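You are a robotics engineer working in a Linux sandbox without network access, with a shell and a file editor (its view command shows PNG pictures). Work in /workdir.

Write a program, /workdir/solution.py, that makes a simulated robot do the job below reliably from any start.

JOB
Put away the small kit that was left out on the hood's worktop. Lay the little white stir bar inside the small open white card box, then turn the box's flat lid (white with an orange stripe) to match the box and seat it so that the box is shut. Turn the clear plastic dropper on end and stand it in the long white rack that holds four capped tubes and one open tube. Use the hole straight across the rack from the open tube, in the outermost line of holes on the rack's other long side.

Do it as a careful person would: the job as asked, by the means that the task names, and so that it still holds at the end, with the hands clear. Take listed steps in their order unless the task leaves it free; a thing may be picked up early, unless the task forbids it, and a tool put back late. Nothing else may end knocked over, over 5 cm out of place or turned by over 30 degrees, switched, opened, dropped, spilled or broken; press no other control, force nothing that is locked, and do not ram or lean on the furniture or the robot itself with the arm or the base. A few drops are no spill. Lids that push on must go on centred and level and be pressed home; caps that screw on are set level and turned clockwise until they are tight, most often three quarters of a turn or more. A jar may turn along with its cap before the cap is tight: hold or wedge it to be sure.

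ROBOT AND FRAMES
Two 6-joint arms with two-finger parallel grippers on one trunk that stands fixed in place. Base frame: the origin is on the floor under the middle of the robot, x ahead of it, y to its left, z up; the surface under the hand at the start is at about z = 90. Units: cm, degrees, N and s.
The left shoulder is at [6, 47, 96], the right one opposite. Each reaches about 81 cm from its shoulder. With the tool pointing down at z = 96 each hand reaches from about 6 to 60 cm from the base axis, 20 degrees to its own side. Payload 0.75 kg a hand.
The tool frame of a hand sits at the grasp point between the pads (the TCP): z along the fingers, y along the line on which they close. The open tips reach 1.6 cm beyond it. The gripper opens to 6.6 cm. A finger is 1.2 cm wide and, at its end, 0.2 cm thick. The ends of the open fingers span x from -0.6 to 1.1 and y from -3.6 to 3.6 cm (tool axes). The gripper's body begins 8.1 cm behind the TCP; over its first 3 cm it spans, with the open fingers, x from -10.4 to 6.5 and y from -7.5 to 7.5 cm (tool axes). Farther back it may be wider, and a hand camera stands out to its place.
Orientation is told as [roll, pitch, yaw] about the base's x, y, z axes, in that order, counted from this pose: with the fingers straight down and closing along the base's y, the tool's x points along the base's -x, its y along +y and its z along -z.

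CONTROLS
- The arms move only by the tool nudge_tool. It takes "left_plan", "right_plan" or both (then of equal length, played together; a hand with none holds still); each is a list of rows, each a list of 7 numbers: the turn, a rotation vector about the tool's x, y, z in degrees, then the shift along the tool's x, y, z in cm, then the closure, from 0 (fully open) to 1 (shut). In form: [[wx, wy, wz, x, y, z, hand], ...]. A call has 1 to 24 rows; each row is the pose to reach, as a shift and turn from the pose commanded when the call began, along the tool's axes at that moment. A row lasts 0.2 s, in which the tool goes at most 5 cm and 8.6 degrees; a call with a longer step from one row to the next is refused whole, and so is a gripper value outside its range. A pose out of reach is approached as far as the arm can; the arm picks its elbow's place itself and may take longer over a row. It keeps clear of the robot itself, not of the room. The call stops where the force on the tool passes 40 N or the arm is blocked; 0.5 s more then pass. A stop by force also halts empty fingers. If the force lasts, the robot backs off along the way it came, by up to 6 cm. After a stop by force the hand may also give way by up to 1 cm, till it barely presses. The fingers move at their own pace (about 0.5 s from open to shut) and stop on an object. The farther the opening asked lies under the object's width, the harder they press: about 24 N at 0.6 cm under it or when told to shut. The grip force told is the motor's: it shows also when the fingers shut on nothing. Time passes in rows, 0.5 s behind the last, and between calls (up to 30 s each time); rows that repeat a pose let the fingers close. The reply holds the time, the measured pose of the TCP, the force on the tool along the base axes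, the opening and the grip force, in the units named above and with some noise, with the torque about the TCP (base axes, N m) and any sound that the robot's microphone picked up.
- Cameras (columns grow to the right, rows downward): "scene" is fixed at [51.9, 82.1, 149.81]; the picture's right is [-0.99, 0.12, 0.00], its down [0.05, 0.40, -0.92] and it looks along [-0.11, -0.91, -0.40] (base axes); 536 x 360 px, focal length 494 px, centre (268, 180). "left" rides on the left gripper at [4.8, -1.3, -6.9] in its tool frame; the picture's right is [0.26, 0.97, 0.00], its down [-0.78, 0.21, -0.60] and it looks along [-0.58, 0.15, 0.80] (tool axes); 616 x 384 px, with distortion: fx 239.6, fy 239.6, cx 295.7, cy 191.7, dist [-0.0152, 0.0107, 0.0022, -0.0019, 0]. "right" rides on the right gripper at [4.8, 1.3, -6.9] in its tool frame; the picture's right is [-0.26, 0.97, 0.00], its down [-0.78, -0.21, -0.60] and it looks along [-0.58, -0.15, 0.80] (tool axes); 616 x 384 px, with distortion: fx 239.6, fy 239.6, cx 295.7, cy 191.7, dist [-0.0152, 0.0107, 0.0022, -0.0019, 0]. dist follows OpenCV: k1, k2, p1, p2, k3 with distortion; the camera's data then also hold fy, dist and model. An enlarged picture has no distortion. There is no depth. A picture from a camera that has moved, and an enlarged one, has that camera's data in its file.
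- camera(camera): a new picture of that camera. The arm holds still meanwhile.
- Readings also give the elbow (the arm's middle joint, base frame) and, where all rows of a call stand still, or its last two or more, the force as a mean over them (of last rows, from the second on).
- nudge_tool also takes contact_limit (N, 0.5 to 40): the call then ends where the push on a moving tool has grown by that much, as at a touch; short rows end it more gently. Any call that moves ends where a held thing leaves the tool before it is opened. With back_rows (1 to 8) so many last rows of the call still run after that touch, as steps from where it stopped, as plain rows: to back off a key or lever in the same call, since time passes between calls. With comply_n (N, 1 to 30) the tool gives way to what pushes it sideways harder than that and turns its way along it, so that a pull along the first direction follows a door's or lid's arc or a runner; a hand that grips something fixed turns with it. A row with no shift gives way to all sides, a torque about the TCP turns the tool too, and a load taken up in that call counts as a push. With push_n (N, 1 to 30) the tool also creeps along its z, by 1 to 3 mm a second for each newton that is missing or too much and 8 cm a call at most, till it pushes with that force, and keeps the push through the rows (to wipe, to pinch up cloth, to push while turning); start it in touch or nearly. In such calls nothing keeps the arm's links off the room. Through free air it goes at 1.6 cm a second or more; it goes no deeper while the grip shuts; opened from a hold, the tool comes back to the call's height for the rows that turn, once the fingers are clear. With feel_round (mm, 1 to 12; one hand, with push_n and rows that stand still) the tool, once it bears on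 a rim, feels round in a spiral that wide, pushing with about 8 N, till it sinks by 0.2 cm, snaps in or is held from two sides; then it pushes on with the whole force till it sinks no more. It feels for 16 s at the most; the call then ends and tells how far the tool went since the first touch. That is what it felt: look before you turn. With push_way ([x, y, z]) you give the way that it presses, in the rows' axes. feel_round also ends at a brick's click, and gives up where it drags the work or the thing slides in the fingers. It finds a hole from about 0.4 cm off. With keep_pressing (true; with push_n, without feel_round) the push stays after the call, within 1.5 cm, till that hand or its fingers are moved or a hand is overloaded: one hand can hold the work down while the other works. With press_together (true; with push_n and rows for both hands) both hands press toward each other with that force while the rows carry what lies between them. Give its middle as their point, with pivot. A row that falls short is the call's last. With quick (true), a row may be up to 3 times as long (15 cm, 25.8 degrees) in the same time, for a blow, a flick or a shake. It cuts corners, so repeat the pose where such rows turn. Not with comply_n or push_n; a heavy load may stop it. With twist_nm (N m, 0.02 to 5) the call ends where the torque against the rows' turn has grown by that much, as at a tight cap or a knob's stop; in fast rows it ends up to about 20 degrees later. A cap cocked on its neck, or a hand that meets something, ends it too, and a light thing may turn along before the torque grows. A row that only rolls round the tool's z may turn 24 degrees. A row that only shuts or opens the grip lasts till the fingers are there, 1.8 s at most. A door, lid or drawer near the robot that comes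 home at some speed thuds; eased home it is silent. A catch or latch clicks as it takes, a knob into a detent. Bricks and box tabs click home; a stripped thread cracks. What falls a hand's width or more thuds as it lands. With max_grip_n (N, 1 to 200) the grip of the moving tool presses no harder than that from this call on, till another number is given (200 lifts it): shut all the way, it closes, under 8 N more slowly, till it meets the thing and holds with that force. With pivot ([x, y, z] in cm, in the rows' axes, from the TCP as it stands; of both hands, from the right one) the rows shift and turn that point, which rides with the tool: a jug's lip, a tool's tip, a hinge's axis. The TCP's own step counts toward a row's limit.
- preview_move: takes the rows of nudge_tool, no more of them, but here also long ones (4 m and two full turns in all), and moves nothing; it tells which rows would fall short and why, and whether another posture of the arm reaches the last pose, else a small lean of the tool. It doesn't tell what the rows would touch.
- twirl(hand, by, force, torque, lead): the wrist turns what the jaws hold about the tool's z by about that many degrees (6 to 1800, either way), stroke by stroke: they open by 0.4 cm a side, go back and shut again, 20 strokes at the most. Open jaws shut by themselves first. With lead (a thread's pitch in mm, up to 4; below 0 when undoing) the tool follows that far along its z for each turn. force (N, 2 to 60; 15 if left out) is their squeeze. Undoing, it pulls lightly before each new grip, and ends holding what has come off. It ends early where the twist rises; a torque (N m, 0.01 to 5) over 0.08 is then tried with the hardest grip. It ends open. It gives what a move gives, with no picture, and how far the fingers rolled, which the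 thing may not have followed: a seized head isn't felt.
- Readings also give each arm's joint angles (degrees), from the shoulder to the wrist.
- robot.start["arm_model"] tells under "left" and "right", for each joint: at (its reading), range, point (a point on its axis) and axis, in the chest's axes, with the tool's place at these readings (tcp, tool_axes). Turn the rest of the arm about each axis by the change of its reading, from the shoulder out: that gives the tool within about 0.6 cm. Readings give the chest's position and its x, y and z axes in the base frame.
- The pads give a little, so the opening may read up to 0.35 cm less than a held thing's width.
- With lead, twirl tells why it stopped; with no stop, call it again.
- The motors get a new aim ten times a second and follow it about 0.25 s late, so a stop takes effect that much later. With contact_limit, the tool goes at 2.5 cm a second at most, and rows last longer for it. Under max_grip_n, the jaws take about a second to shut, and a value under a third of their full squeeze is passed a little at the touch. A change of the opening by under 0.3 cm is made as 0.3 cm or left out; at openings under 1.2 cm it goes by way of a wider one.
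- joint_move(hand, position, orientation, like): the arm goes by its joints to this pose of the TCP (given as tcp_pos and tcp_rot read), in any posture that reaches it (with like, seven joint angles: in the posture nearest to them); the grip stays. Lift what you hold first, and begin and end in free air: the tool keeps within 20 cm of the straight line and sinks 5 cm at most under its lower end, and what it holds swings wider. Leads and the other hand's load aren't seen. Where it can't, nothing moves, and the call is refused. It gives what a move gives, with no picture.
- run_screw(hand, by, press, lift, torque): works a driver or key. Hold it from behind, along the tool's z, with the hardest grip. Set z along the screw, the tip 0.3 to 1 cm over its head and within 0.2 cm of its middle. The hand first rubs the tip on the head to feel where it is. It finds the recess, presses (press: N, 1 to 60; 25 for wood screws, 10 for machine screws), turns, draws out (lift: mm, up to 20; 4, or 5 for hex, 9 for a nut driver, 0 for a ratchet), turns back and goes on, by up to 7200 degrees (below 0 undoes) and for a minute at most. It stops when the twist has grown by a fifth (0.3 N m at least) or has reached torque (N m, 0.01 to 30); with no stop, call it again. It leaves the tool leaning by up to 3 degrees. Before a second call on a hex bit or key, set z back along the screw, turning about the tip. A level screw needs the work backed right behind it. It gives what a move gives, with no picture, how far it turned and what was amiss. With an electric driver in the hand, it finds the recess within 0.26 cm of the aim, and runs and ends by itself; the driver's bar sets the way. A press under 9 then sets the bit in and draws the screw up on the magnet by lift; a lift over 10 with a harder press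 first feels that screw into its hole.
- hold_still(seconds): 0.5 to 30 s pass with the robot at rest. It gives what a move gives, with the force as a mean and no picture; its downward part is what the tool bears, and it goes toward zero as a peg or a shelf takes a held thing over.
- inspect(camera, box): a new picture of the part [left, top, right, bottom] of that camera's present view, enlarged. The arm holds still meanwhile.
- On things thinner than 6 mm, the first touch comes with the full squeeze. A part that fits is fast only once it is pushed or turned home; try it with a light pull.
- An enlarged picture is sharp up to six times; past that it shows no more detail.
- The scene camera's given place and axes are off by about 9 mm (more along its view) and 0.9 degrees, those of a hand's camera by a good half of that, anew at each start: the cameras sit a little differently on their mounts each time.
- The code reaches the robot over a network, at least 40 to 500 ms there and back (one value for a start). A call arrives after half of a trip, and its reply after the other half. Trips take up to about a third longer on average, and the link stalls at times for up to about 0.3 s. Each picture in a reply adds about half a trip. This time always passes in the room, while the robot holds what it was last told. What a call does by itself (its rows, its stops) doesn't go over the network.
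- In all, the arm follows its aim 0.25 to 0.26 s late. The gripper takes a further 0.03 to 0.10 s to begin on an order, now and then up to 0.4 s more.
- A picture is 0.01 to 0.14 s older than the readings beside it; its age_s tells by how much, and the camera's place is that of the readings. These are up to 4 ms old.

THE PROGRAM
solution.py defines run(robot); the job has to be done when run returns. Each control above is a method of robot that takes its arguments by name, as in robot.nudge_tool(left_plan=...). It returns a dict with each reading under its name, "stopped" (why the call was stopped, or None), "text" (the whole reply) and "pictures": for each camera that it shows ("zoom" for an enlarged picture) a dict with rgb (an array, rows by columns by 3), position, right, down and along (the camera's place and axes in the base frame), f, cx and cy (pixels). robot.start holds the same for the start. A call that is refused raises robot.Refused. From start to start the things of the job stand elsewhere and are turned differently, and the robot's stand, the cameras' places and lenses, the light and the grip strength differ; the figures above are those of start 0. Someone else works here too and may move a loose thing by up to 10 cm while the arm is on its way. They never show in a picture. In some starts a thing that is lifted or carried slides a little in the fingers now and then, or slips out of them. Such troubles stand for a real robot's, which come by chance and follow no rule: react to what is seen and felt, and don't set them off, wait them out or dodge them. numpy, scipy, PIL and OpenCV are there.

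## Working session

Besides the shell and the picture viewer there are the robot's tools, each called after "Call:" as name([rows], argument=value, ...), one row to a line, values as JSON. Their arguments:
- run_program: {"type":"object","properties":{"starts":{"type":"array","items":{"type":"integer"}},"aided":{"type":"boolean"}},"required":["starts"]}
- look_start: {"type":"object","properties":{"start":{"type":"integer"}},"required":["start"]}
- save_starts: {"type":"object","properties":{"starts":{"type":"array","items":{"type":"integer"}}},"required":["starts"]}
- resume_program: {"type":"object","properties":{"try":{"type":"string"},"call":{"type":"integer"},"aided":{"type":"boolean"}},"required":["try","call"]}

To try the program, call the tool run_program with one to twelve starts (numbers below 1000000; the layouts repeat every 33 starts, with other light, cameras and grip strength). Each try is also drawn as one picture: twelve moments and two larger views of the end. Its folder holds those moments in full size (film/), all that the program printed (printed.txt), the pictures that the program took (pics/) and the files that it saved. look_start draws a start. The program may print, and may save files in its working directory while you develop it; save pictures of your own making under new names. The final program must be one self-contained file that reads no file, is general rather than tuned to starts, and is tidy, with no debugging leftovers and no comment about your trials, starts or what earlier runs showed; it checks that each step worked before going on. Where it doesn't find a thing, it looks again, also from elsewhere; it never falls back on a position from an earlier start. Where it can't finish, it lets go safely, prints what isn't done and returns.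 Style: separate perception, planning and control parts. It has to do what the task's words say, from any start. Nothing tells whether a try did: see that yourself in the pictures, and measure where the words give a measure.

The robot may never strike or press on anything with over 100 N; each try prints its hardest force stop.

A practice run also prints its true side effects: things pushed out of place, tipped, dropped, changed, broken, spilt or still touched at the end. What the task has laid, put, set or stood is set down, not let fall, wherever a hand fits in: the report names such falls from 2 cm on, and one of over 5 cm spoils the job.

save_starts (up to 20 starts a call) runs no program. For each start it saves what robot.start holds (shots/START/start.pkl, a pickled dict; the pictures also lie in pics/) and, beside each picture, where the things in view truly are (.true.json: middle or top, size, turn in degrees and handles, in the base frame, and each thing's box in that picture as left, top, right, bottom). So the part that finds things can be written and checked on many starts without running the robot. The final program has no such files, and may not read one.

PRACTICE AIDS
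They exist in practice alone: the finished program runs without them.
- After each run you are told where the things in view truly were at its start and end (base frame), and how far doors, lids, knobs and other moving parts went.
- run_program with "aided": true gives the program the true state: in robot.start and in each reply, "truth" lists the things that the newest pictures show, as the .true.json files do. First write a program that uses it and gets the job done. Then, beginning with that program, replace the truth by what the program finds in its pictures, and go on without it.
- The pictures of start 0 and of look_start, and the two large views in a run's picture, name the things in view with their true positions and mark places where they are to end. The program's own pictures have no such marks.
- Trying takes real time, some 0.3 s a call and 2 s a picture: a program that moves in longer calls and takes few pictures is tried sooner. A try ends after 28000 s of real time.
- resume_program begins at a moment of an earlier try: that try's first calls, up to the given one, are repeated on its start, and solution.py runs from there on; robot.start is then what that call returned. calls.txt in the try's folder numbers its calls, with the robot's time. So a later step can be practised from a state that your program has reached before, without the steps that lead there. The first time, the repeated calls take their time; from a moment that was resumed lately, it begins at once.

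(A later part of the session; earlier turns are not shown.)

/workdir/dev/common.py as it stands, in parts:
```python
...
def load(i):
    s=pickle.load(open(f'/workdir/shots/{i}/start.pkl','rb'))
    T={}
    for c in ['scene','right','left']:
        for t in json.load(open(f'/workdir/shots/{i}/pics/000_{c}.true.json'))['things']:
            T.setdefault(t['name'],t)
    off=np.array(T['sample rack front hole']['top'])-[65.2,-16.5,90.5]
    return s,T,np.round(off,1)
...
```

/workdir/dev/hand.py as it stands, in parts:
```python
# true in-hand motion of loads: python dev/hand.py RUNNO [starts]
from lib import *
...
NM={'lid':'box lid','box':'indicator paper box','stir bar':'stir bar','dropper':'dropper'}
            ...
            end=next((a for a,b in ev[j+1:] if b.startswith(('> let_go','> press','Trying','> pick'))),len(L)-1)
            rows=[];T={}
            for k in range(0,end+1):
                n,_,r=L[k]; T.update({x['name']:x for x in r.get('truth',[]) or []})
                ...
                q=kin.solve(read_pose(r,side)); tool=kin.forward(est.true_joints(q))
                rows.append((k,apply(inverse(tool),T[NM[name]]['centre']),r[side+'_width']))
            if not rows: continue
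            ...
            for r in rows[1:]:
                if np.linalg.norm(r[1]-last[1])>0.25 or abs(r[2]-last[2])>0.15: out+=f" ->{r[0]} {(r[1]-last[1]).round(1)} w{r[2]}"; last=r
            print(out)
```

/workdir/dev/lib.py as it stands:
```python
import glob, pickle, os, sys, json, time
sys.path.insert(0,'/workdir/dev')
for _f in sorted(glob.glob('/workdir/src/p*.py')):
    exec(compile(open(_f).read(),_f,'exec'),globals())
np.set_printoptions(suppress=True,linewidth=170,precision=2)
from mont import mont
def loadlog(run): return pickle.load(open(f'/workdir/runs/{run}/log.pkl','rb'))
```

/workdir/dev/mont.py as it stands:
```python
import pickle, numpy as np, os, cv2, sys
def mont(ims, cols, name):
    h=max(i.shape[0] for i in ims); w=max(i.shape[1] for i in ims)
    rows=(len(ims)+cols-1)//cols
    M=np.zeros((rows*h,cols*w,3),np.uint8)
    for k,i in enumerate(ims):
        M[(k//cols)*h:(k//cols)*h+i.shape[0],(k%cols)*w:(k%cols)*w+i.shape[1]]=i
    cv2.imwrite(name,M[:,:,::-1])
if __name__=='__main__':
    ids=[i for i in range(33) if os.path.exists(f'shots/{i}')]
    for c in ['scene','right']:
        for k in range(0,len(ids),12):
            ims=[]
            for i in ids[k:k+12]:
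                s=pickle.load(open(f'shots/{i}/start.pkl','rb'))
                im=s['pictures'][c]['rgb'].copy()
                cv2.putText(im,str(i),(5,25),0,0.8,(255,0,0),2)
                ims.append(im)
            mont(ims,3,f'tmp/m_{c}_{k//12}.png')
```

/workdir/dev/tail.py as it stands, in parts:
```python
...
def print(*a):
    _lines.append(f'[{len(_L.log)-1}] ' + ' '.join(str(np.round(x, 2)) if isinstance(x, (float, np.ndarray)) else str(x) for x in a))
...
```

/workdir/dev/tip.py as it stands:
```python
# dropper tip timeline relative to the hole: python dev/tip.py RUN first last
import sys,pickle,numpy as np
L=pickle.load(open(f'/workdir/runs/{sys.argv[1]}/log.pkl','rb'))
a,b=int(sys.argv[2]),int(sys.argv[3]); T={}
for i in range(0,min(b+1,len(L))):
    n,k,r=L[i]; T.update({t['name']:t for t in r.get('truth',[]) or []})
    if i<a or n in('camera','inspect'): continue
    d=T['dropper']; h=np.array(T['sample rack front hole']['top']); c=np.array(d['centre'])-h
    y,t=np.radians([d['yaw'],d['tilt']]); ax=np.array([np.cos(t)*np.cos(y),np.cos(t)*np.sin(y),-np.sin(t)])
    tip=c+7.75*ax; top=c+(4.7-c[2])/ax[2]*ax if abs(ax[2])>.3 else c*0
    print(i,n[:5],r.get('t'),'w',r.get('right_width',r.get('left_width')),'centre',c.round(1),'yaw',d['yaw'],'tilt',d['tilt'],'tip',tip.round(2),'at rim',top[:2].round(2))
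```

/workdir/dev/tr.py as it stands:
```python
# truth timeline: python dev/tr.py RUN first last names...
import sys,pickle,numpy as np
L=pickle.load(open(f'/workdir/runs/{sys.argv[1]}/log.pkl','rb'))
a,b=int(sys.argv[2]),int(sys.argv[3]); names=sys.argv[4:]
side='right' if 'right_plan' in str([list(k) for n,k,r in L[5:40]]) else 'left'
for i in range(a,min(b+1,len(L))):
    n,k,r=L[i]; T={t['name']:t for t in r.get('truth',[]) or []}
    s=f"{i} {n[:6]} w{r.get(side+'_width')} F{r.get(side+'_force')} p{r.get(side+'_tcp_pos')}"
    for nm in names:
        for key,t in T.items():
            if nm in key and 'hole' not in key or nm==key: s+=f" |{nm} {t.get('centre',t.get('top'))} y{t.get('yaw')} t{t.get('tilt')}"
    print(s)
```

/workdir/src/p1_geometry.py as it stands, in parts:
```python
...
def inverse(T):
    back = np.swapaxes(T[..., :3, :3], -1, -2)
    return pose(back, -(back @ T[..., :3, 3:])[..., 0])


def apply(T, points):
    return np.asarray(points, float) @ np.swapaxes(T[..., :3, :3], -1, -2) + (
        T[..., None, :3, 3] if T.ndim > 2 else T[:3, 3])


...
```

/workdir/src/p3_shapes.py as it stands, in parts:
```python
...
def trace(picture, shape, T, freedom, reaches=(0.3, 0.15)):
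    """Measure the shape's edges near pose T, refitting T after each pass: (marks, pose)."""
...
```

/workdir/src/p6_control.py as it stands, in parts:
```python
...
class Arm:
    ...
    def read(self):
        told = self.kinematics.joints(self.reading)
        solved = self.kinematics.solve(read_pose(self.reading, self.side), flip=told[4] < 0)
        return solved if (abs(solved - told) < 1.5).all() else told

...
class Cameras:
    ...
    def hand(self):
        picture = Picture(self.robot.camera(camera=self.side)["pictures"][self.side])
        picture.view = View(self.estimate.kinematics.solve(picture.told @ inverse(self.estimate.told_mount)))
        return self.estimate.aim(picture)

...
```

```bash
cd /workdir && python - <<'EOF'
s=open('dev/hand.py').read()
s=s.replace("            rows=[];T={}\n","            rows=[];T={}; note=[n for n in N if n['call']<=i and name in n['stays']][-1]; off=None\n")
s=s.replace("                rows.append((k,apply(inverse(tool),T[NM[name]]['centre']),r[side+'_width']))","""                if off is None: off=(np.array(T[NM[name]]['centre'])-note['stays'][name][:3,3])*[1,1,0]
                rows.append((k,apply(inverse(tool),np.array(T[NM[name]]['centre'])-off),r[side+'_width']))""")
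s=s.replace(">0.25 or",">0.3 or")
open('dev/hand.py','w').write(s)
EOF
cd dev; python hand.py 018 | grep -- "->"; cd ..; python dev/tr.py 018_start0 93 101 "box lid"; python - <<'EOF'
import pickle
L=pickle.load(open('/workdir/runs/018_start0/log.pkl','rb')); print(L[99][2]['text'][:900]); import numpy as np; print(np.array(L[99][1]['right_plan']).round(1))
EOF
```

```text
018_start0 stir bar [58-73] [ 0.4 -0.1  1.1] w1.13 ->60 [-0.  -0.1  0.1] w0.89
018_start0 lid [95-99] [ 0.4 -0.1  1.5] w4.15 ->99 [-0.5  1.   4.2] w3.02
018_start0 lid [125-144] [ 0.2 -0.1  1.5] w4.42 ->127 [ 0.1 -0.1  0.1] w4.15
018_start0 dropper [226-250] [-0.6 -0.2  0.6] w0.7 ->230 [-0.   0.2  0.2] w0.67
018_start2 lid [91-114] [ 0.3 -0.1  1.3] w4.15 ->95 [ 0.3 -0.   0.1] w4.15 ->114 [-0.  -0.  -0.5] w4.17
018_start2 dropper [150-179] [-0.6 -0.2  0.5] w0.62 ->154 [ 0.2  0.4 -0.1] w0.62 ->155 [-0.3  0.2 -0.1] w0.62
018_start3 lid [90-94] [ 0.4 -0.1  1.7] w4.42 ->92 [0.5 0.3 2.3] w2.6 ->94 [ 4.  13.1  8.2] w0.0
018_start3 lid [119-120] [ 0.3 -0.   1.6] w4.97 ->120 [-0.  -0.1  0. ] w5.38
018_start3 lid [144-145] [0.2 0.1 1.6] w5.12 ->145 [-0.  0.  0.] w5.38
018_start3 lid [170-171] [ 0.3 -0.2  1.6] w5.12 ->171 [0.  0.1 0. ] w5.43
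018_start3 lid [199-228] [0.2 0.2 1.6] w4.16 ->203 [-0.3 -0.3  0. ] w4.16 ->227 [ 0.1  0.1 -0.5] w4.19
018_start3 dropper [266-296] [ 1.2 -0.1  1.8] w0.7 ->281 [0.  0.3 0.1] w0.7
018_start5 stir bar [48-69] [0.4 0.4 1.3] w0.88 ->52 [ 0.4 -0.4  0.1] w0.88
018_start5 dropper [151-183] [-0.8 -0.   1. ] w0.6 ->155 [-0.1 -0.4 -0.1] w0.6
018_start7 stir bar [49-65] [ 0.1 -0.4  1.4] w0.91 ->53 [ 0.5  0.1 -0.2] w0.9
018_start7 lid [88-112] [ 0.4 -0.3  1.6] w4.18 ->111 [ 0.  -0.1 -0.4] w4.18
018_start9 dropper [157-171] [2.5 0.1 0.7] w0.65 ->161 [-0.2 -0.3  0. ] w0.65 ->166 [-0.3  0.1  0.1] w0.65
018_start9 dropper [188-218] [-0.9  0.   0.7] w0.62 ->193 [ 0.2 -0.3 -0.1] w0.62
018_start10 stir bar [90-110] [0.3 0.4 1.4] w0.92 ->94 [ 0.4 -0.4 -0. ] w0.9 ->99 [ 0.  -0.3 -0.1] w0.9
018_start11 stir bar [51-52] [0.4 0.1 1.1] w1.8 ->52 [-0. -0.  0.] w2.0
018_start11 stir bar [100-101] [0.3 0.1 1.1] w1.83 ->101 [-0.   0.1 -0. ] w2.09
018_start16 stir bar [53-69] [0.3 0.2 1.1] w0.88 ->57 [-0.4 -0.1  0.1] w0.88
018_start25 stir bar [86-104] [0.1 0.4 1.5] w0.9 ->94 [ 0.3 -0.1 -0.1] w0.9
018_start25 lid [127-128] [ 0.4 -0.   1.7] w4.8 ->128 [-0.   0.1 -0. ] w5.36
018_start25 dropper [211-212] [-0.8  0.1  0.8] w1.43 ->212 [ 0.  -0.2  0. ] w1.74
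018_start25 dropper [234-262] [-0.8  0.2  0.8] w0.9 ->236 [ 0.  -0.1  0. ] w0.65 ->238 [-0.  -0.3  0.1] w0.65 ->262 [ 0.2  0.1 -0.2] w0.65
93 nudge_ w5.42 F[16.4, 16.9, 1.0] p[42.95, -4.89, 91.98] |box lid [43.0, -5.0, 90.1] y-90.0 t0
94 nudge_ w5.47 F[5.5, 6.3, 4.1] p[42.97, -4.9, 91.98] |box lid [43.0, -5.0, 90.1] y-90.0 t0
95 nudge_ w4.15 F[8.8, 10.4, 8.2] p[42.85, -4.84, 92.0] |box lid [42.9, -5.0, 90.2] y-90.0 t0
96 camera wNone FNone pNone |box lid [42.9, -5.0, 90.2] y-90.0 t0
97 nudge_ w4.15 F[1.2, 1.8, -9.1] p[42.91, -4.89, 94.15] |box lid [42.9, -5.0, 92.3] y-90.0 t1
98 camera wNone FNone pNone |box lid [42.9, -5.0, 92.3] y-90.0 t1
99 nudge_ w3.02 F[3.6, 4.6, 2.2] p[43.63, -7.56, 95.92] |box lid [43.2, -6.2, 90.1] y-98.0 t0
100 nudge_ w0.07 F[-0.4, -0.5, -8.5] p[43.51, -7.6, 98.08] |box lid [43.2, -6.2, 90.1] y-98.0 t0
101 joint_ w0.07 F[-3.1, -1.6, -1.7] p[43.53, -7.62, 98.12] |box lid [43.2, -6.2, 90.1] y-98.0 t0
t: 193.7
left_tcp_pos: [16.45, 47.03, 111.59]
left_tcp_rot: [-0.2, -0.7, 0.0]
left_force: [0.5, -0.6, 0.0]
left_wrist_torque: [0.01, -0.01, 0.02]
left_width: 6.6
left_grip_force: 0.2
left_joint angles: [-0.6, -46.9, 0.0, 115.9, 0.2, 110.3, -0.6]
left_elbow: [-11.8, 46.8, 120.89]
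right_tcp_pos: [43.63, -7.56, 95.92]
right_tcp_rot: [1.9, -12.6, 68.0]
right_force: [3.6, 4.6, 2.2]
right_wrist_torque: [-0.24, 0.12, 0.04]
right_width: 3.02
right_grip_force: 0.1
right_joint angles: [43.9, 31.9, 0.0, 63.7, 7.1, 73.8, -25.7]
right_elbow: [21.11, -32.48, 118.31]
right joints allow a turn about the tool's z of: [200.0, -150.0]
chest position: [-0.01, -0.0, 96.0]
chest axes: [[1.0, 0.0, 0.0], [0.0, 1.0, 0.0], [0.0, 0.0, 1.0]]
stopped in row 5 (right hand): the held thing left the tool; the commanded pose is now the measured one
[[ 0.6  0.8  4.4  0.7 -0.1  0.1  1. ]
 [ 1.5  1.1  8.6  1.2 -0.2 -0.5  1. ]
 [ 2.3  1.2 12.7  1.7 -0.4 -1.   1. ]
 [ 3.2  1.3 16.8  2.2 -0.6 -1.6  1. ]
 [ 4.1  1.4 21.   2.7 -0.7 -2.1  1. ]
 [ 5.1  1.4 25.1  3.2 -0.8 -2.7  1. ]
 [ 6.   1.3 29.2  3.7 -0.9 -3.2  1. ]
 [ 6.9  1.1 33.3  4.2 -1.  -3.8  1. ]
 [ 7.9  1.  37.4  4.7 -1.1 -4.3  1. ]
 [ 8.8  0.7 41.5  5.2 -1.2 -4.8  1. ]
 [ 9.7  0.4 45.6  5.8 -1.3 -5.3  1. ]
 [10.7  0.  49.7  6.3 -1.3 -5.9  1. ]
 [10.7  0.  49.7  6.3 -1.3 -5.9  1. ]]
```

```bash
cd /workdir && for s in 5 10; do tail -22 runs/018_start$s/trace.txt | cut -c1-120 | grep -v observe; done; python dev/tip.py 018_start5 174 189 | cut -c1-75; python dev/tip.py 018_start10 218 232 | cut -c1-75
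```

```text
[114] above [-0.01 -0.05 -0.5  -0.35  0.21 -0.29]
[117] touch 0.15 [-0.17 -0.06 -0.15 -0.54  0.22  0.23]
[117] > press_home ndarray
[119] pressed [-0.25 -0.31  0.15 -1.49  0.63  0.19] 4.12 12.4
[122] held 14 [-0.03 -0.02  0.01  0.05  1.24  0.01] [0.68 0.6 ]
[124] rim 0.008069878
[131] > let_go OnBox ndarray
[133]   world.put lid [38.88 -1.25 92.7 ] -93.49
[134] > study lid
[137] > pick dropper InRack
[150] touch 0.14 [ 0.04 -0.04 -0.14  0.11  0.04 -0.13]
[151] width 0.6
[154] > set_down InRack
[177] above [ 0.03  0.06 -0.55  0.11 -0.03  0.07]
[182] touch -0.07 [-0.04 -0.06  0.07  0.09  0.55 -0.36]
[183] > let_go InRack ndarray
[192] > fold
[152] above [ 0.02 -0.03 -0.38 -0.1  -0.22  0.23]
[155] touch 0.05 [ 0.01 -0.06 -0.05 -0.33  0.3   0.14]
[155] > press_home ndarray
[157] pressed [-0.21 -0.33  0.13 -1.4   1.15  0.17] 4.12 12.5
[160] held 14 [-0.01 -0.01  0.02  0.09  1.36 -0.1 ] [0.51 0.46]
[162] rim -0.22973959
[168] > let_go OnBox ndarray
[170]   world.put lid [44.03 -1.23 92.7 ] -113.75
[171] > study lid
[175] > pick dropper InRack
[189] touch 0.06 [-0.06 -0.11 -0.06 -0.48  0.18 -0.17]
[190] width 0.7
[193] > set_down InRack
[222] above [ 0.06  0.15 -0.7   0.16 -0.23  0.39]
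[226] touch -0.12 [-0.13 -0.17  0.12 -0.4   0.63 -0.12]
[227] > let_go InRack ndarray
[235] > fold
174 nudge 265.8 w 0.6 centre [0.5 0.5 8.6] yaw -107.0 tilt 80 tip [ 0.11 -0
175 nudge 267.0 w 0.6 centre [0.4 0.6 8.3] yaw -108.0 tilt 80 tip [-0.02 -0
176 nudge 268.1 w 0.6 centre [0.4 0.4 8.1] yaw -108.0 tilt 80 tip [-0.02 -0
177 nudge 269.1 w 0.6 centre [0.4 0.4 8.4] yaw -107.0 tilt 80 tip [ 0.01 -0
178 nudge 270.2 w 0.6 centre [0.2 0.4 8.1] yaw -106.0 tilt 80 tip [-0.17 -0
179 nudge 271.4 w 0.6 centre [0.2 0.4 8. ] yaw -106.0 tilt 80 tip [-0.17 -0
180 nudge 272.6 w 0.6 centre [0.3 0.4 7.9] yaw -104.0 tilt 80 tip [-0.03 -0
181 nudge 273.9 w 0.6 centre [0.3 0.4 7.7] yaw -106.0 tilt 80 tip [-0.07 -0
182 nudge 275.1 w 0.6 centre [0.4 0.5 7.7] yaw -103.0 tilt 80 tip [ 0.1  -0
183 nudge 277.0 w 0.6 centre [0.5 0.6 7.7] yaw -104.0 tilt 80 tip [ 0.17 -0
184 nudge 279.4 w 1.0 centre [0.6 0.8 7.7] yaw -106.0 tilt 76 tip [ 0.08 -1
185 nudge 281.3 w 3.4 centre [0.7 1.3 7.4] yaw -105.0 tilt 67 tip [-0.08 -1
186 nudge 285.3 w 3.4 centre [0.7 1.3 7.4] yaw -105.0 tilt 67 tip [-0.08 -1
188 nudge 287.4 w 6.6 centre [0.7 1.3 7.4] yaw -105.0 tilt 67 tip [-0.08 -1
189 nudge 293.0 w 6.6 centre [0.7 1.3 7.4] yaw -105.0 tilt 67 tip [-0.08 -1
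218 nudge 385.8 w 0.7 centre [0.2 0.5 8.3] yaw -164.0 tilt 82 tip [-0.84  0
219 nudge 387.0 w 0.7 centre [0.4 0.5 8.8] yaw -163.0 tilt 83 tip [-0.5   0
220 nudge 388.1 w 0.7 centre [0.3 0.5 8.6] yaw -166.0 tilt 82 tip [-0.75  0
221 nudge 389.3 w 0.7 centre [0.3 0.5 8.8] yaw -165.0 tilt 83 tip [-0.61  0
222 nudge 390.4 w 0.7 centre [0.3 0.3 8.5] yaw -164.0 tilt 82 tip [-0.74  0
223 nudge 391.8 w 0.7 centre [0.3 0.5 8.1] yaw -166.0 tilt 83 tip [-0.62  0
224 nudge 392.9 w 0.7 centre [0.2 0.5 8.1] yaw -163.0 tilt 83 tip [-0.7   0
225 nudge 394.3 w 0.7 centre [0.2 0.5 7.8] yaw -164.0 tilt 83 tip [-0.71  0
226 nudge 395.6 w 0.7 centre [0.2 0.4 7.7] yaw -164.0 tilt 83 tip [-0.71  0
227 nudge 397.8 w 0.7 centre [0.4 0.5 7.8] yaw -163.0 tilt 82 tip [-0.63  0
228 nudge 399.7 w 1.09 centre [1.1 1.2 7.1] yaw -138.0 tilt 63 tip [-1.51 -
229 nudge 401.8 w 3.49 centre [1.1 1.2 7.1] yaw -138.0 tilt 63 tip [-1.51 -
230 nudge 405.9 w 3.49 centre [1.1 1.2 7.1] yaw -138.0 tilt 63 tip [-1.51 -
232 nudge 408.2 w 6.6 centre [1.1 1.2 7.1] yaw -138.0 tilt 63 tip [-1.51 -1
```

```bash
cd /workdir && cat > dev/t18.py <<'EOF'
import sys,pickle,cv2,numpy as np,glob,re
sys.path.insert(0,'/workdir/dev')
from mont import mont
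ims=[]
for d in sorted(glob.glob(f'/workdir/runs/{sys.argv[1]}_start*')):
    tr=open(d+'/trace.txt').read(); m=re.findall(r'\[(\d+)\] > let_go InRack',tr)
    if not m: continue
    L=pickle.load(open(d+'/log.pkl','rb'))
    i=next(i for i in range(int(m[-1]),len(L)) if L[i][0]=='camera')
    im=list(L[i][2]['pictures'].values())[0]['rgb'].copy(); cv2.putText(im,d.split('start')[1]+':'+str(i),(5,18),0,0.6,(255,0,0),2); ims.append(im)
mont(ims,3,'/workdir/tmp/a.png')
EOF
python dev/t18.py 018
```

```text
(no output)
```

View /workdir/tmp/a.png

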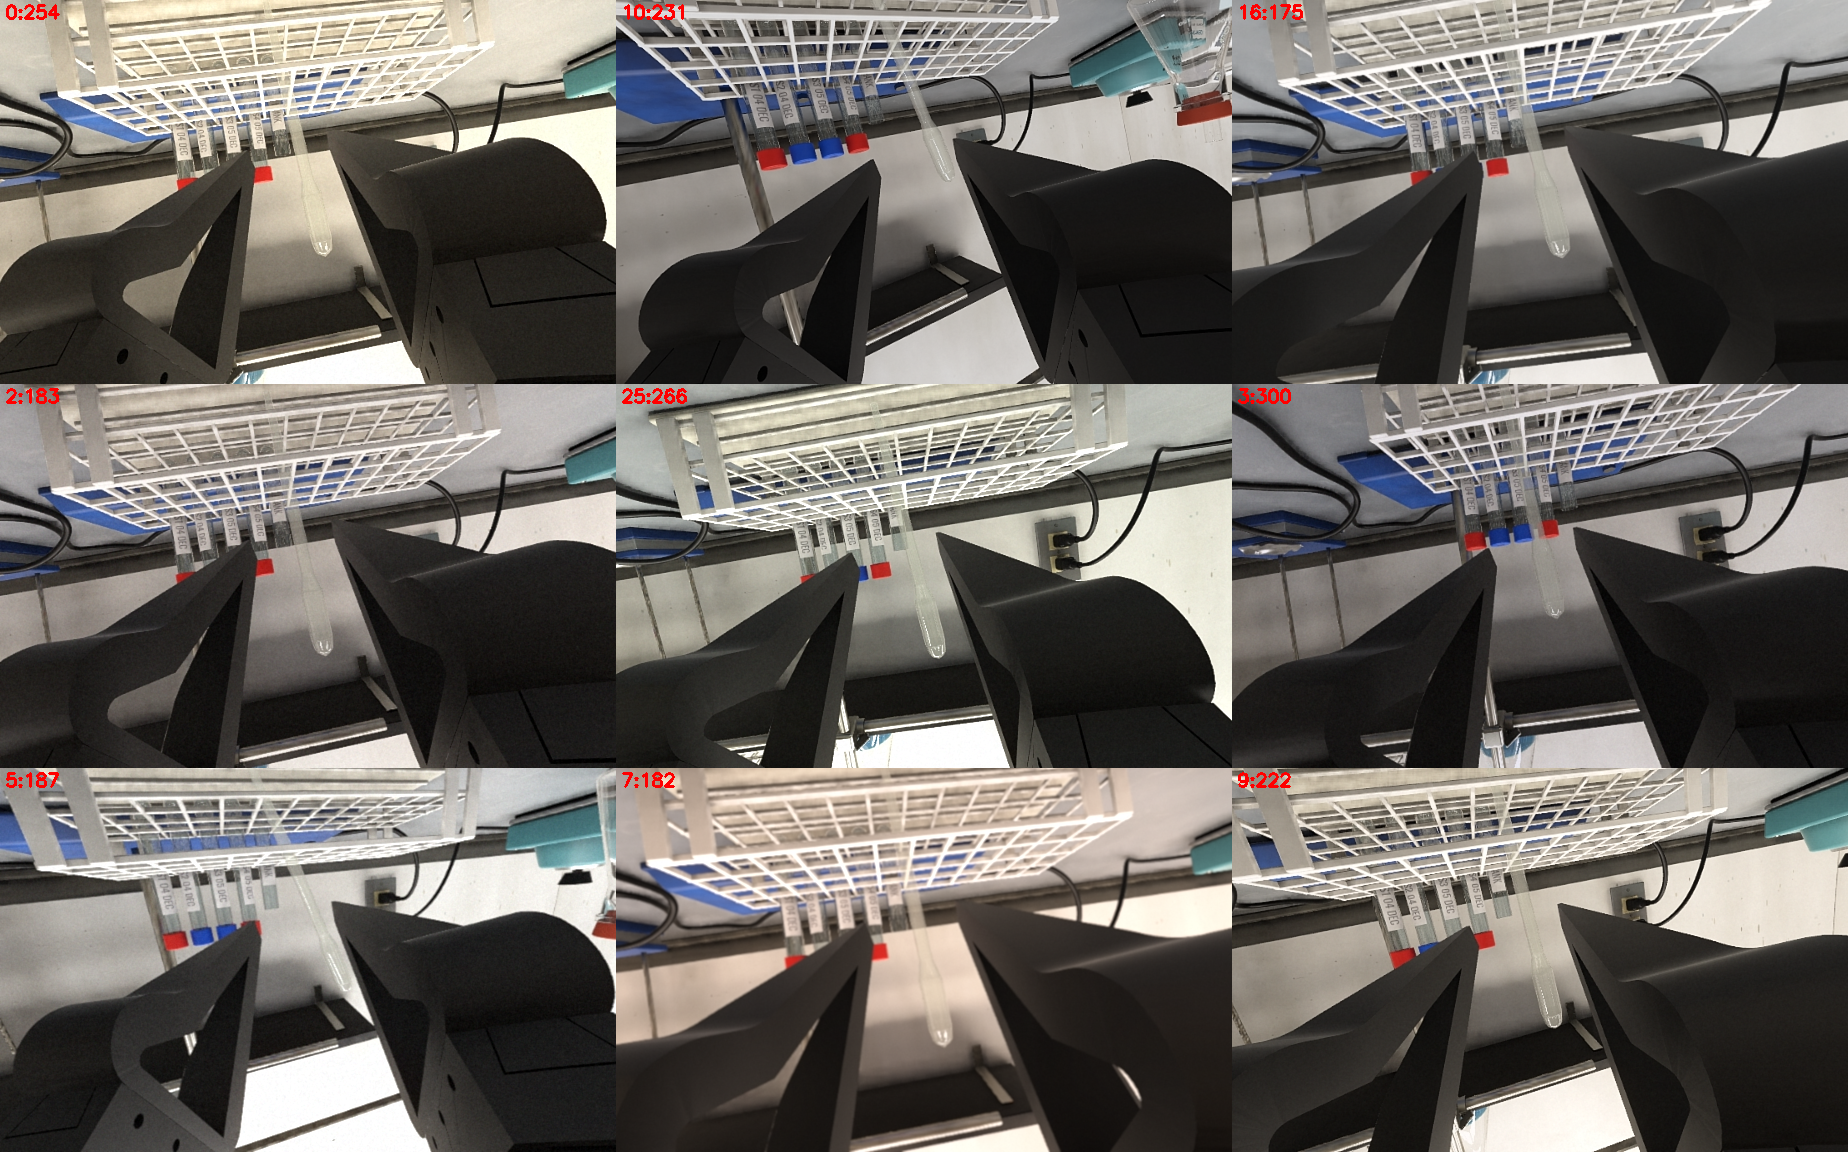

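```bash
cd /workdir && wc -l src/*.py && cat src/p0_head.py src/p1_geometry.py src/p2_picture.py
```

```text
   11 src/p0_head.py
  145 src/p1_geometry.py
  234 src/p2_picture.py
  466 src/p3_shapes.py
  238 src/p4_world.py
  405 src/p5_planning.py
  191 src/p6_control.py
  343 src/p7_job.py
 2033 total
import copy
from typing import NamedTuple

import cv2
import numpy as np
from scipy.sparse.csgraph import dijkstra
from scipy.spatial.transform import Rotation


class Trouble(Exception):
    """A step did not go as planned."""
# ----------------------------------------------------------------------------------------------
# Geometry (cm and degrees; poses are 4 x 4 matrices, and most functions take stacks of them)
# ----------------------------------------------------------------------------------------------

UP = np.array([0.0, 0.0, 1.0])


def unit(v):
    v = np.asarray(v, float)
    return v / np.maximum(np.linalg.norm(v, axis=-1, keepdims=True), 1e-9)


def pose(rotation=None, position=(0.0, 0.0, 0.0)):
    rotation = np.eye(3) if rotation is None else np.asarray(rotation, float)
    position = np.asarray(position, float)
    out = np.zeros(np.broadcast_shapes(rotation.shape[:-2], position.shape[:-1]) + (4, 4))
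    out[..., :3, :3], out[..., :3, 3], out[..., 3, 3] = rotation, position, 1.0
    return out


def turn(axis, angle):
    """Rotation about the x (0), y (1) or z (2) axis."""
    angle = np.radians(angle)
    out = np.zeros(np.shape(angle) + (3, 3))
    i, j = (axis + 1) % 3, (axis + 2) % 3
    out[..., axis, axis] = 1.0
    out[..., i, i] = out[..., j, j] = np.cos(angle)
    out[..., j, i] = np.sin(angle)
    out[..., i, j] = -np.sin(angle)
    return out


def from_rotvec(vector):
    vector = np.asarray(vector, float)
    matrices = Rotation.from_rotvec(np.radians(vector).reshape(-1, 3)).as_matrix()
    return matrices.reshape(vector.shape[:-1] + (3, 3))


def to_rotvec(rotation):
    vectors = Rotation.from_matrix(np.reshape(rotation, (-1, 3, 3))).as_rotvec()
    return np.degrees(vectors).reshape(np.shape(rotation)[:-2] + (3,))


def inverse(T):
    back = np.swapaxes(T[..., :3, :3], -1, -2)
    return pose(back, -(back @ T[..., :3, 3:])[..., 0])


def apply(T, points):
    return np.asarray(points, float) @ np.swapaxes(T[..., :3, :3], -1, -2) + (
        T[..., None, :3, 3] if T.ndim > 2 else T[:3, 3])


def displaced(T, twist):
    """T shifted by twist[:3] and turned about its own origin by twist[3:], in base axes."""
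    twist = np.asarray(twist, float)
    return pose(from_rotvec(twist[..., 3:]) @ T[..., :3, :3], T[..., :3, 3] + twist[..., :3])


def shifted(T, shift):
    return pose(T[..., :3, :3], T[..., :3, 3] + shift)


def difference(A, B):
    """The twist that displaces B to A."""
    rotation = A[..., :3, :3] @ np.swapaxes(B[..., :3, :3], -1, -2)
    return np.concatenate([A[..., :3, 3] - B[..., :3, 3], to_rotvec(rotation)], -1)


def heading(vector):
    return np.degrees(np.arctan2(vector[..., 1], vector[..., 0]))


def wrap(angle, period=360.0):
    return (angle + period / 2) % period - period / 2


def grid(*ranges):
    """All combinations of the given values, one to a row."""
    return np.stack(np.meshgrid(*ranges, indexing="ij"), -1).reshape(-1, len(ranges)).astype(float)


class Kinematics:
    """One arm: waist, shoulder, elbow and a spherical wrist, with the right arm's signs."""

    JOINTS = [0, 1, 3, 4, 5, 6]

    def __init__(self, start, side):
        model = start["arm_model"][side]
        at, point, axis, limits = (np.array(model[key], float)[self.JOINTS]
                                   for key in ("at", "point", "axis", "range"))
        upper, fore, hand = point[2] - point[1], point[4] - point[2], model["tcp"] - point[4]
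        self.side = side
        self.shoulder = point[1] + np.round(start["chest position"], 1)
        self.lengths = np.linalg.norm([upper, fore, hand], axis=1)
        self.signs = np.sign([axis[0, 2], 1, 1, axis[3] @ fore, 1, axis[5] @ hand])
        self.limits = np.sort(limits * self.signs[:, None], axis=1)
        outward = turn(2, at[0] * self.signs[0])[:, 0]
        self.crank = np.degrees(np.arctan2(upper @ outward, upper[2])) - at[1]

    def joints(self, reading):
        return np.array(reading[self.side + "_joint angles"], float)[self.JOINTS] * self.signs

    def chain(self, q):
        """The elbow's place, the forearm's pose at the wrist, and the tool's pose."""
        q = np.asarray(q, float)
        waist = turn(2, q[..., 0])
        elbow = self.shoulder + self.lengths[0] * (waist @ turn(1, q[..., 1] + self.crank))[..., 2]
        fore = waist @ turn(1, q[..., 1] + q[..., 2]) @ turn(2, q[..., 3])
        wrist = elbow + self.lengths[1] * fore[..., 2]
        tool = fore @ turn(1, q[..., 4]) @ turn(2, q[..., 5])
        return elbow, pose(fore, wrist), pose(tool, wrist + self.lengths[2] * tool[..., 2])

    def forward(self, q):
        return self.chain(q)[2]

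    def solve(self, T, flip=False):
        """Joint angles, elbow up, for tool poses; NaN where they are out of reach."""
        upper, fore, hand = self.lengths
        wrist = T[..., :3, 3] - hand * T[..., :3, 2] - self.shoulder
        cosine = ((wrist ** 2).sum(-1) - upper ** 2 - fore ** 2) / (2 * upper * fore)
        bend = np.arccos(np.where(abs(cosine) < 1, cosine, np.nan))
        lean = (np.arctan2(np.hypot(wrist[..., 0], wrist[..., 1]), wrist[..., 2])
                - np.arctan2(fore * np.sin(bend), upper + fore * np.cos(bend)))
        q = [heading(wrist), np.degrees(lean) - self.crank, np.degrees(bend) + self.crank]
        M = np.swapaxes(turn(2, q[0]) @ turn(1, q[1] + q[2]), -1, -2) @ T[..., :3, :3]
        s = -1.0 if flip else 1.0
        q += [np.degrees(np.arctan2(s * M[..., 1, 2], s * M[..., 0, 2])),
              s * np.degrees(np.arccos(np.clip(M[..., 2, 2], -1, 1))),
              np.degrees(np.arctan2(s * M[..., 2, 1], -s * M[..., 2, 0]))]
        return np.stack(q, -1)

    def gravity(self, q):
        """The links' weight as a torque on each joint (N m, roughly)."""
        elbow, fore, tool = self.chain(q)
        wrist = fore[..., :3, 3]
        side = turn(2, np.asarray(q)[..., 0])[..., 1]
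        weights = [(8.0, (self.shoulder + elbow) / 2), (7.5, (elbow + wrist) / 2),
                   (9.0, (wrist + tool[..., :3, 3]) / 2)]
        joints = [(self.shoulder, side, 0), (elbow, side, 1),
                  (wrist, fore[..., :3, 2], 2), (wrist, fore[..., :3, 1], 2)]
        torques = [sum((np.cross(at - origin, -w * UP) * axis).sum(-1) for w, at in weights[first:])
                   for origin, axis, first in joints]
        none = np.zeros_like(torques[0])
        return np.stack([none, *torques, none], -1) / 100
# ----------------------------------------------------------------------------------------------
# Perception 1: pictures, and straight edges in them
# ----------------------------------------------------------------------------------------------

NOWHERE = -3e4


class Picture:
    """One picture with its lens. `told` is the camera's pose as read, `pose` the best estimate."""

    def __init__(self, data):
        self.rgb = data["rgb"].astype(np.float32)
        self.height, self.width = self.rgb.shape[:2]
        self.focal = np.array([data["f"], data.get("fy", data["f"])], float)
        self.centre = np.array([data["cx"], data["cy"]], float) - 0.5
        self.distortion = np.array(data.get("dist", np.zeros(5)), float)
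        axes = np.stack([data["right"], data["down"], data["along"]], 1)
        self.told = pose(Rotation.from_matrix(axes).as_matrix(), data["position"])
        self.pose = self.told
        self.view = None
        self.channels = {}
        dark = self.channel("bright") < 0.4 * np.percentile(self.channel("bright"), 80)
        dark = (dark & (np.ptp(self.rgb, axis=2) < 40)).astype(np.uint8)
        dark = cv2.morphologyEx(dark, cv2.MORPH_OPEN, np.ones((5, 5)))
        self.free = 1.0 - cv2.dilate(dark, np.ones((5, 5))).astype(np.float32)

    def without(self, clouds):
        """A copy in which the outlines of these point clouds count as hidden."""
        other = copy.copy(self)
        other.free = self.free.copy()
        for cloud in clouds:
            pixels = self.project(cloud)
            pixels = pixels[pixels[:, 0] > NOWHERE]
            if len(pixels) > 2:
                cv2.fillConvexPoly(other.free, cv2.convexHull(np.rint(pixels).astype(np.int32)), 0)
        return other

    @property
    def eye(self):
        return self.pose[:3, 3]

    def channel(self, name):
        if name not in self.channels:
            r, g, b = cv2.split(cv2.GaussianBlur(self.rgb, (0, 0), 0.7))
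            self.channels[name] = {
                "bright": lambda: (r + g + b) / 3,
                "warm": lambda: (r + g) / 2 - b,
                "pale": lambda: (r + g + b) / 3 + 2 * ((r + g) / 2 - b),
                "orange": lambda: np.minimum(r - b, 2.5 * (g - b)),
                "red": lambda: r - np.maximum(g, b),
                "blue": lambda: b - np.maximum(r, g),
                "cyan": lambda: np.minimum(g, b) - r,
            }[name]()
        return self.channels[name]

    def plane(self, points):
        """Points of the room on the camera's ideal image plane."""
        local = (np.asarray(points, float) - self.eye) @ self.pose[:3, :3]
        return local[..., :2] / np.where(local[..., 2:] > 0.5, local[..., 2:], np.nan)

    def pixel(self, plane):
        k1, k2, p1, p2, k3 = self.distortion
        x, y = plane[..., 0], plane[..., 1]
        r2 = x * x + y * y
        gain = 1 + r2 * (k1 + r2 * (k2 + r2 * k3))
        bent = np.stack([x * gain + 2 * p1 * x * y + p2 * (r2 + 2 * x * x),
                         y * gain + p1 * (r2 + 2 * y * y) + 2 * p2 * x * y], -1)
        return np.where(r2[..., None] < 6, bent * self.focal + self.centre, NOWHERE)

    def unbend(self, pixels):
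        lens = np.array([[self.focal[0], 0, self.centre[0]], [0, self.focal[1], self.centre[1]],
                         [0, 0, 1]])
        pixels = np.asarray(pixels, float)
        return cv2.undistortPoints(pixels.reshape(-1, 1, 2), lens,
                                   self.distortion).reshape(pixels.shape)

    def project(self, points):
        return self.pixel(self.plane(points))

    def rays(self, plane):
        return unit(np.concatenate([plane, np.ones_like(plane[..., :1])], -1) @ self.pose[:3, :3].T)

    def at_height(self, pixels, height):
        """Where the pixels' rays meet a level plane; NaN for those that do not go down."""
        rays = self.rays(self.unbend(pixels))
        fall = np.where(rays[..., 2:] < -0.05, rays[..., 2:], np.nan)
        return self.eye + rays * (height - self.eye[2]) / fall

    def scale(self, points):
        """Pixels to the cm at these points."""
        depth = (np.asarray(points, float) - self.eye) @ self.pose[:3, 2]
        return self.focal[0] / np.maximum(depth, 0.5)

    def sample(self, image, pixels, outside=None):
        flat = np.reshape(pixels, (-1, 2)).astype(np.float32)
        count = len(flat)
        flat = np.resize(flat, (-(-count // 1024), 1024, 2))
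        border = cv2.BORDER_REPLICATE if outside is None else cv2.BORDER_CONSTANT
        values = cv2.remap(image, flat, None, cv2.INTER_LINEAR, borderMode=border,
                           borderValue=outside or 0)
        return values.ravel()[:count].reshape(np.shape(pixels)[:-1])

    def shows(self, points):
        """Which points lie inside the picture and not behind the dark parts of the robot."""
        return self.sample(self.free, self.project(points), outside=0) > 0.99


class Edge(NamedTuple):
    """A straight edge of a model: the channel falls from `inside` of it to `outside`."""
    start: np.ndarray
    end: np.ndarray
    outward: np.ndarray
    channel: str = "bright"
    slack: float = 0.02
    ridge: float = 0.0
    reach: float = 1.0

    def moved(self, T):
        return self._replace(start=apply(T, self.start), end=apply(T, self.end),
                             outward=T[:3, :3] @ self.outward)


class Marks(NamedTuple):
    """Measurements: each point is seen on the image line through `seen` across `normal`."""
    points: np.ndarray
    seen: np.ndarray
    normal: np.ndarray
    sigma: np.ndarray

    @staticmethod
    def join(parts):
        empty = Marks(np.zeros((0, 3)), np.zeros((0, 2)), np.zeros((0, 2)), np.zeros(0))
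        return Marks(*map(np.concatenate, zip(empty, *parts)))

    def moved(self, T):
        return self._replace(points=apply(T, self.points))

    def residuals(self, camera, T):
        """Misfit in sigmas, and its derivative by a twist of the thing about its origin."""
        world = apply(T, self.points)
        local = (world - camera[:3, 3]) @ camera[:3, :3]
        plane = local[:, :2] / local[:, 2:]
        slope = np.c_[self.normal, -(self.normal * plane).sum(1)] / local[:, 2:]
        slope = slope @ camera[:3, :3].T / self.sigma[:, None]
        misfit = ((plane - self.seen) * self.normal).sum(1) / self.sigma
        return misfit, np.c_[slope, np.radians(np.cross(world - T[:3, 3], slope))]


def edge_samples(picture, edge, count):
    """Points along an edge, their places on the image plane, and its outward normal there."""
    points = edge.start + np.linspace(0.06, 0.94, count)[:, None] * (edge.end - edge.start)
    plane = picture.plane(points)
    along = unit(plane[-1] - plane[0])
    normal = np.array([along[1], -along[0]])
    middle = points[count // 2]
    outward = picture.plane(middle + 0.05 * edge.outward) - picture.plane(middle)
    return points, plane, normal * (1.0 if normal @ outward >= 0 else -1.0)


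def measure_edge(picture, edge, reach, masked=True):
    """Find an edge within `reach` pixels of where it is expected: (Marks, contrast) or None."""
    count, step, focal = 24, 0.5, picture.focal[0]
    points, plane, normal = edge_samples(picture, edge, count)
    if not np.isfinite(plane).all() or np.linalg.norm(plane[-1] - plane[0]) * focal < 1:
        return None
    scale = picture.scale(points).mean()
    arm = max(2, round(edge.ridge * scale / step)) if edge.ridge else 2
    span = int(np.ceil(reach / step)) + 1
    offsets = np.arange(-span - arm, span + arm + 1) * step
    across = plane[:, None] + offsets[:, None] / focal * normal
    spacing = (plane[1] - plane[0]) / 3
    pixels = picture.pixel(across + np.arange(-1, 2)[:, None, None, None] * spacing)
    profile = picture.sample(picture.channel(edge.channel), pixels).mean(0)
    before, here, after = profile[:, :-2 * arm], profile[:, arm:-arm], profile[:, 2 * arm:]
    response = here - (before + after) / 2 if edge.ridge else before - after
    mask = picture.free if masked else np.ones_like(picture.free)
    usable = picture.sample(mask, pixels[1][:, arm:-arm], outside=0) > 0.99
    if usable.any(1).sum() < 6:
        return None
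    response = np.where(usable, response, 0.0)

    # The line with the most support, then each sample's own peak beside that line.
    where = np.linspace(0, 1, count)
    ends = grid(np.arange(1, 2 * span), np.arange(1, 2 * span))
    ends = ends[abs(ends[:, 0] - ends[:, 1]) <= max(4, span)]
    lines = np.rint(ends[:, :1] + (ends[:, 1:] - ends[:, :1]) * where).astype(int)
    support = np.sqrt(np.maximum(response, 0))[np.arange(count), lines].sum(1)
    line = lines[np.argmax(support * (1 - 0.15 * ((ends - span) ** 2).mean(1) / span ** 2))]
    rows = np.arange(count)[:, None]
    near = np.clip(line[:, None] + np.arange(-2, 3), 1, 2 * span - 1)
    peak = near[rows[:, 0], response[rows, near].argmax(1)]
    low, top, high = response[rows, peak[:, None] + np.arange(-1, 2)].T
    good = usable[rows, peak[:, None] + np.arange(-1, 2)].all(1)
    good &= (top >= np.maximum(low, high)) & (top > 1.5)
    if good.sum() < 6:
        return None
    good &= top > 0.3 * np.median(top[good])
    found = (peak - span + 0.5 * (low - high) / np.minimum(low - 2 * top + high, -1e-3)) * step
    basis = np.c_[np.ones(count), (plane - plane[0]) @ unit(plane[-1] - plane[0]) * focal]
    for limit in (1.0, 0.7, 0.7):
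        if good.sum() < max(6, 0.45 * usable.any(1).sum()):
            return None
        fitted = basis @ np.linalg.lstsq(basis[good], found[good], rcond=None)[0]
        good &= abs(found - fitted) < limit
    if good.sum() < 5:
        return None
    kept = np.flatnonzero(good)
    kept = kept[[len(kept) // 8, -1 - len(kept) // 8]]
    scatter = np.std((found - fitted)[good])
    sigma = np.hypot(np.hypot(0.12, 0.5 * scatter), edge.slack * scale) / focal
    marks = Marks(points[kept], plane[kept] + fitted[kept, None] / focal * normal,
                  np.tile(normal, (2, 1)), np.full(2, sigma))
    return marks, float(np.median(top[good]))


def blobs(picture, channel, level, least):
    """Connected patches of a colour, each as an array of pixels."""
    mask = (picture.channel(channel) > level).astype(np.uint8)
    count, labels, stats, _ = cv2.connectedComponentsWithStats(mask)
    return [np.argwhere(labels == i)[:, ::-1].astype(float)
            for i in range(1, count) if stats[i, cv2.CC_STAT_AREA] >= least]


def fit_pose(marks, camera, T, sigma, axes=np.eye(3)):
    """The pose near T that suits the marks; `sigma` says how free it is along and about `axes`."""
    freedom = np.kron(np.eye(2), axes) * np.asarray(sigma, float)
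    x = np.zeros(6)
    for soft in (20.0, 8.0, 3.0, 2.0, 2.0):
        misfit, slope = marks.residuals(camera, displaced(T, freedom @ x))
        slope = slope @ freedom
        weight = 1 / (1 + (misfit / soft) ** 2)
        x -= np.linalg.solve(slope.T @ (slope * weight[:, None]) + np.eye(6),
                             slope.T @ (misfit * weight) + x)
    return displaced(T, freedom @ x)
```

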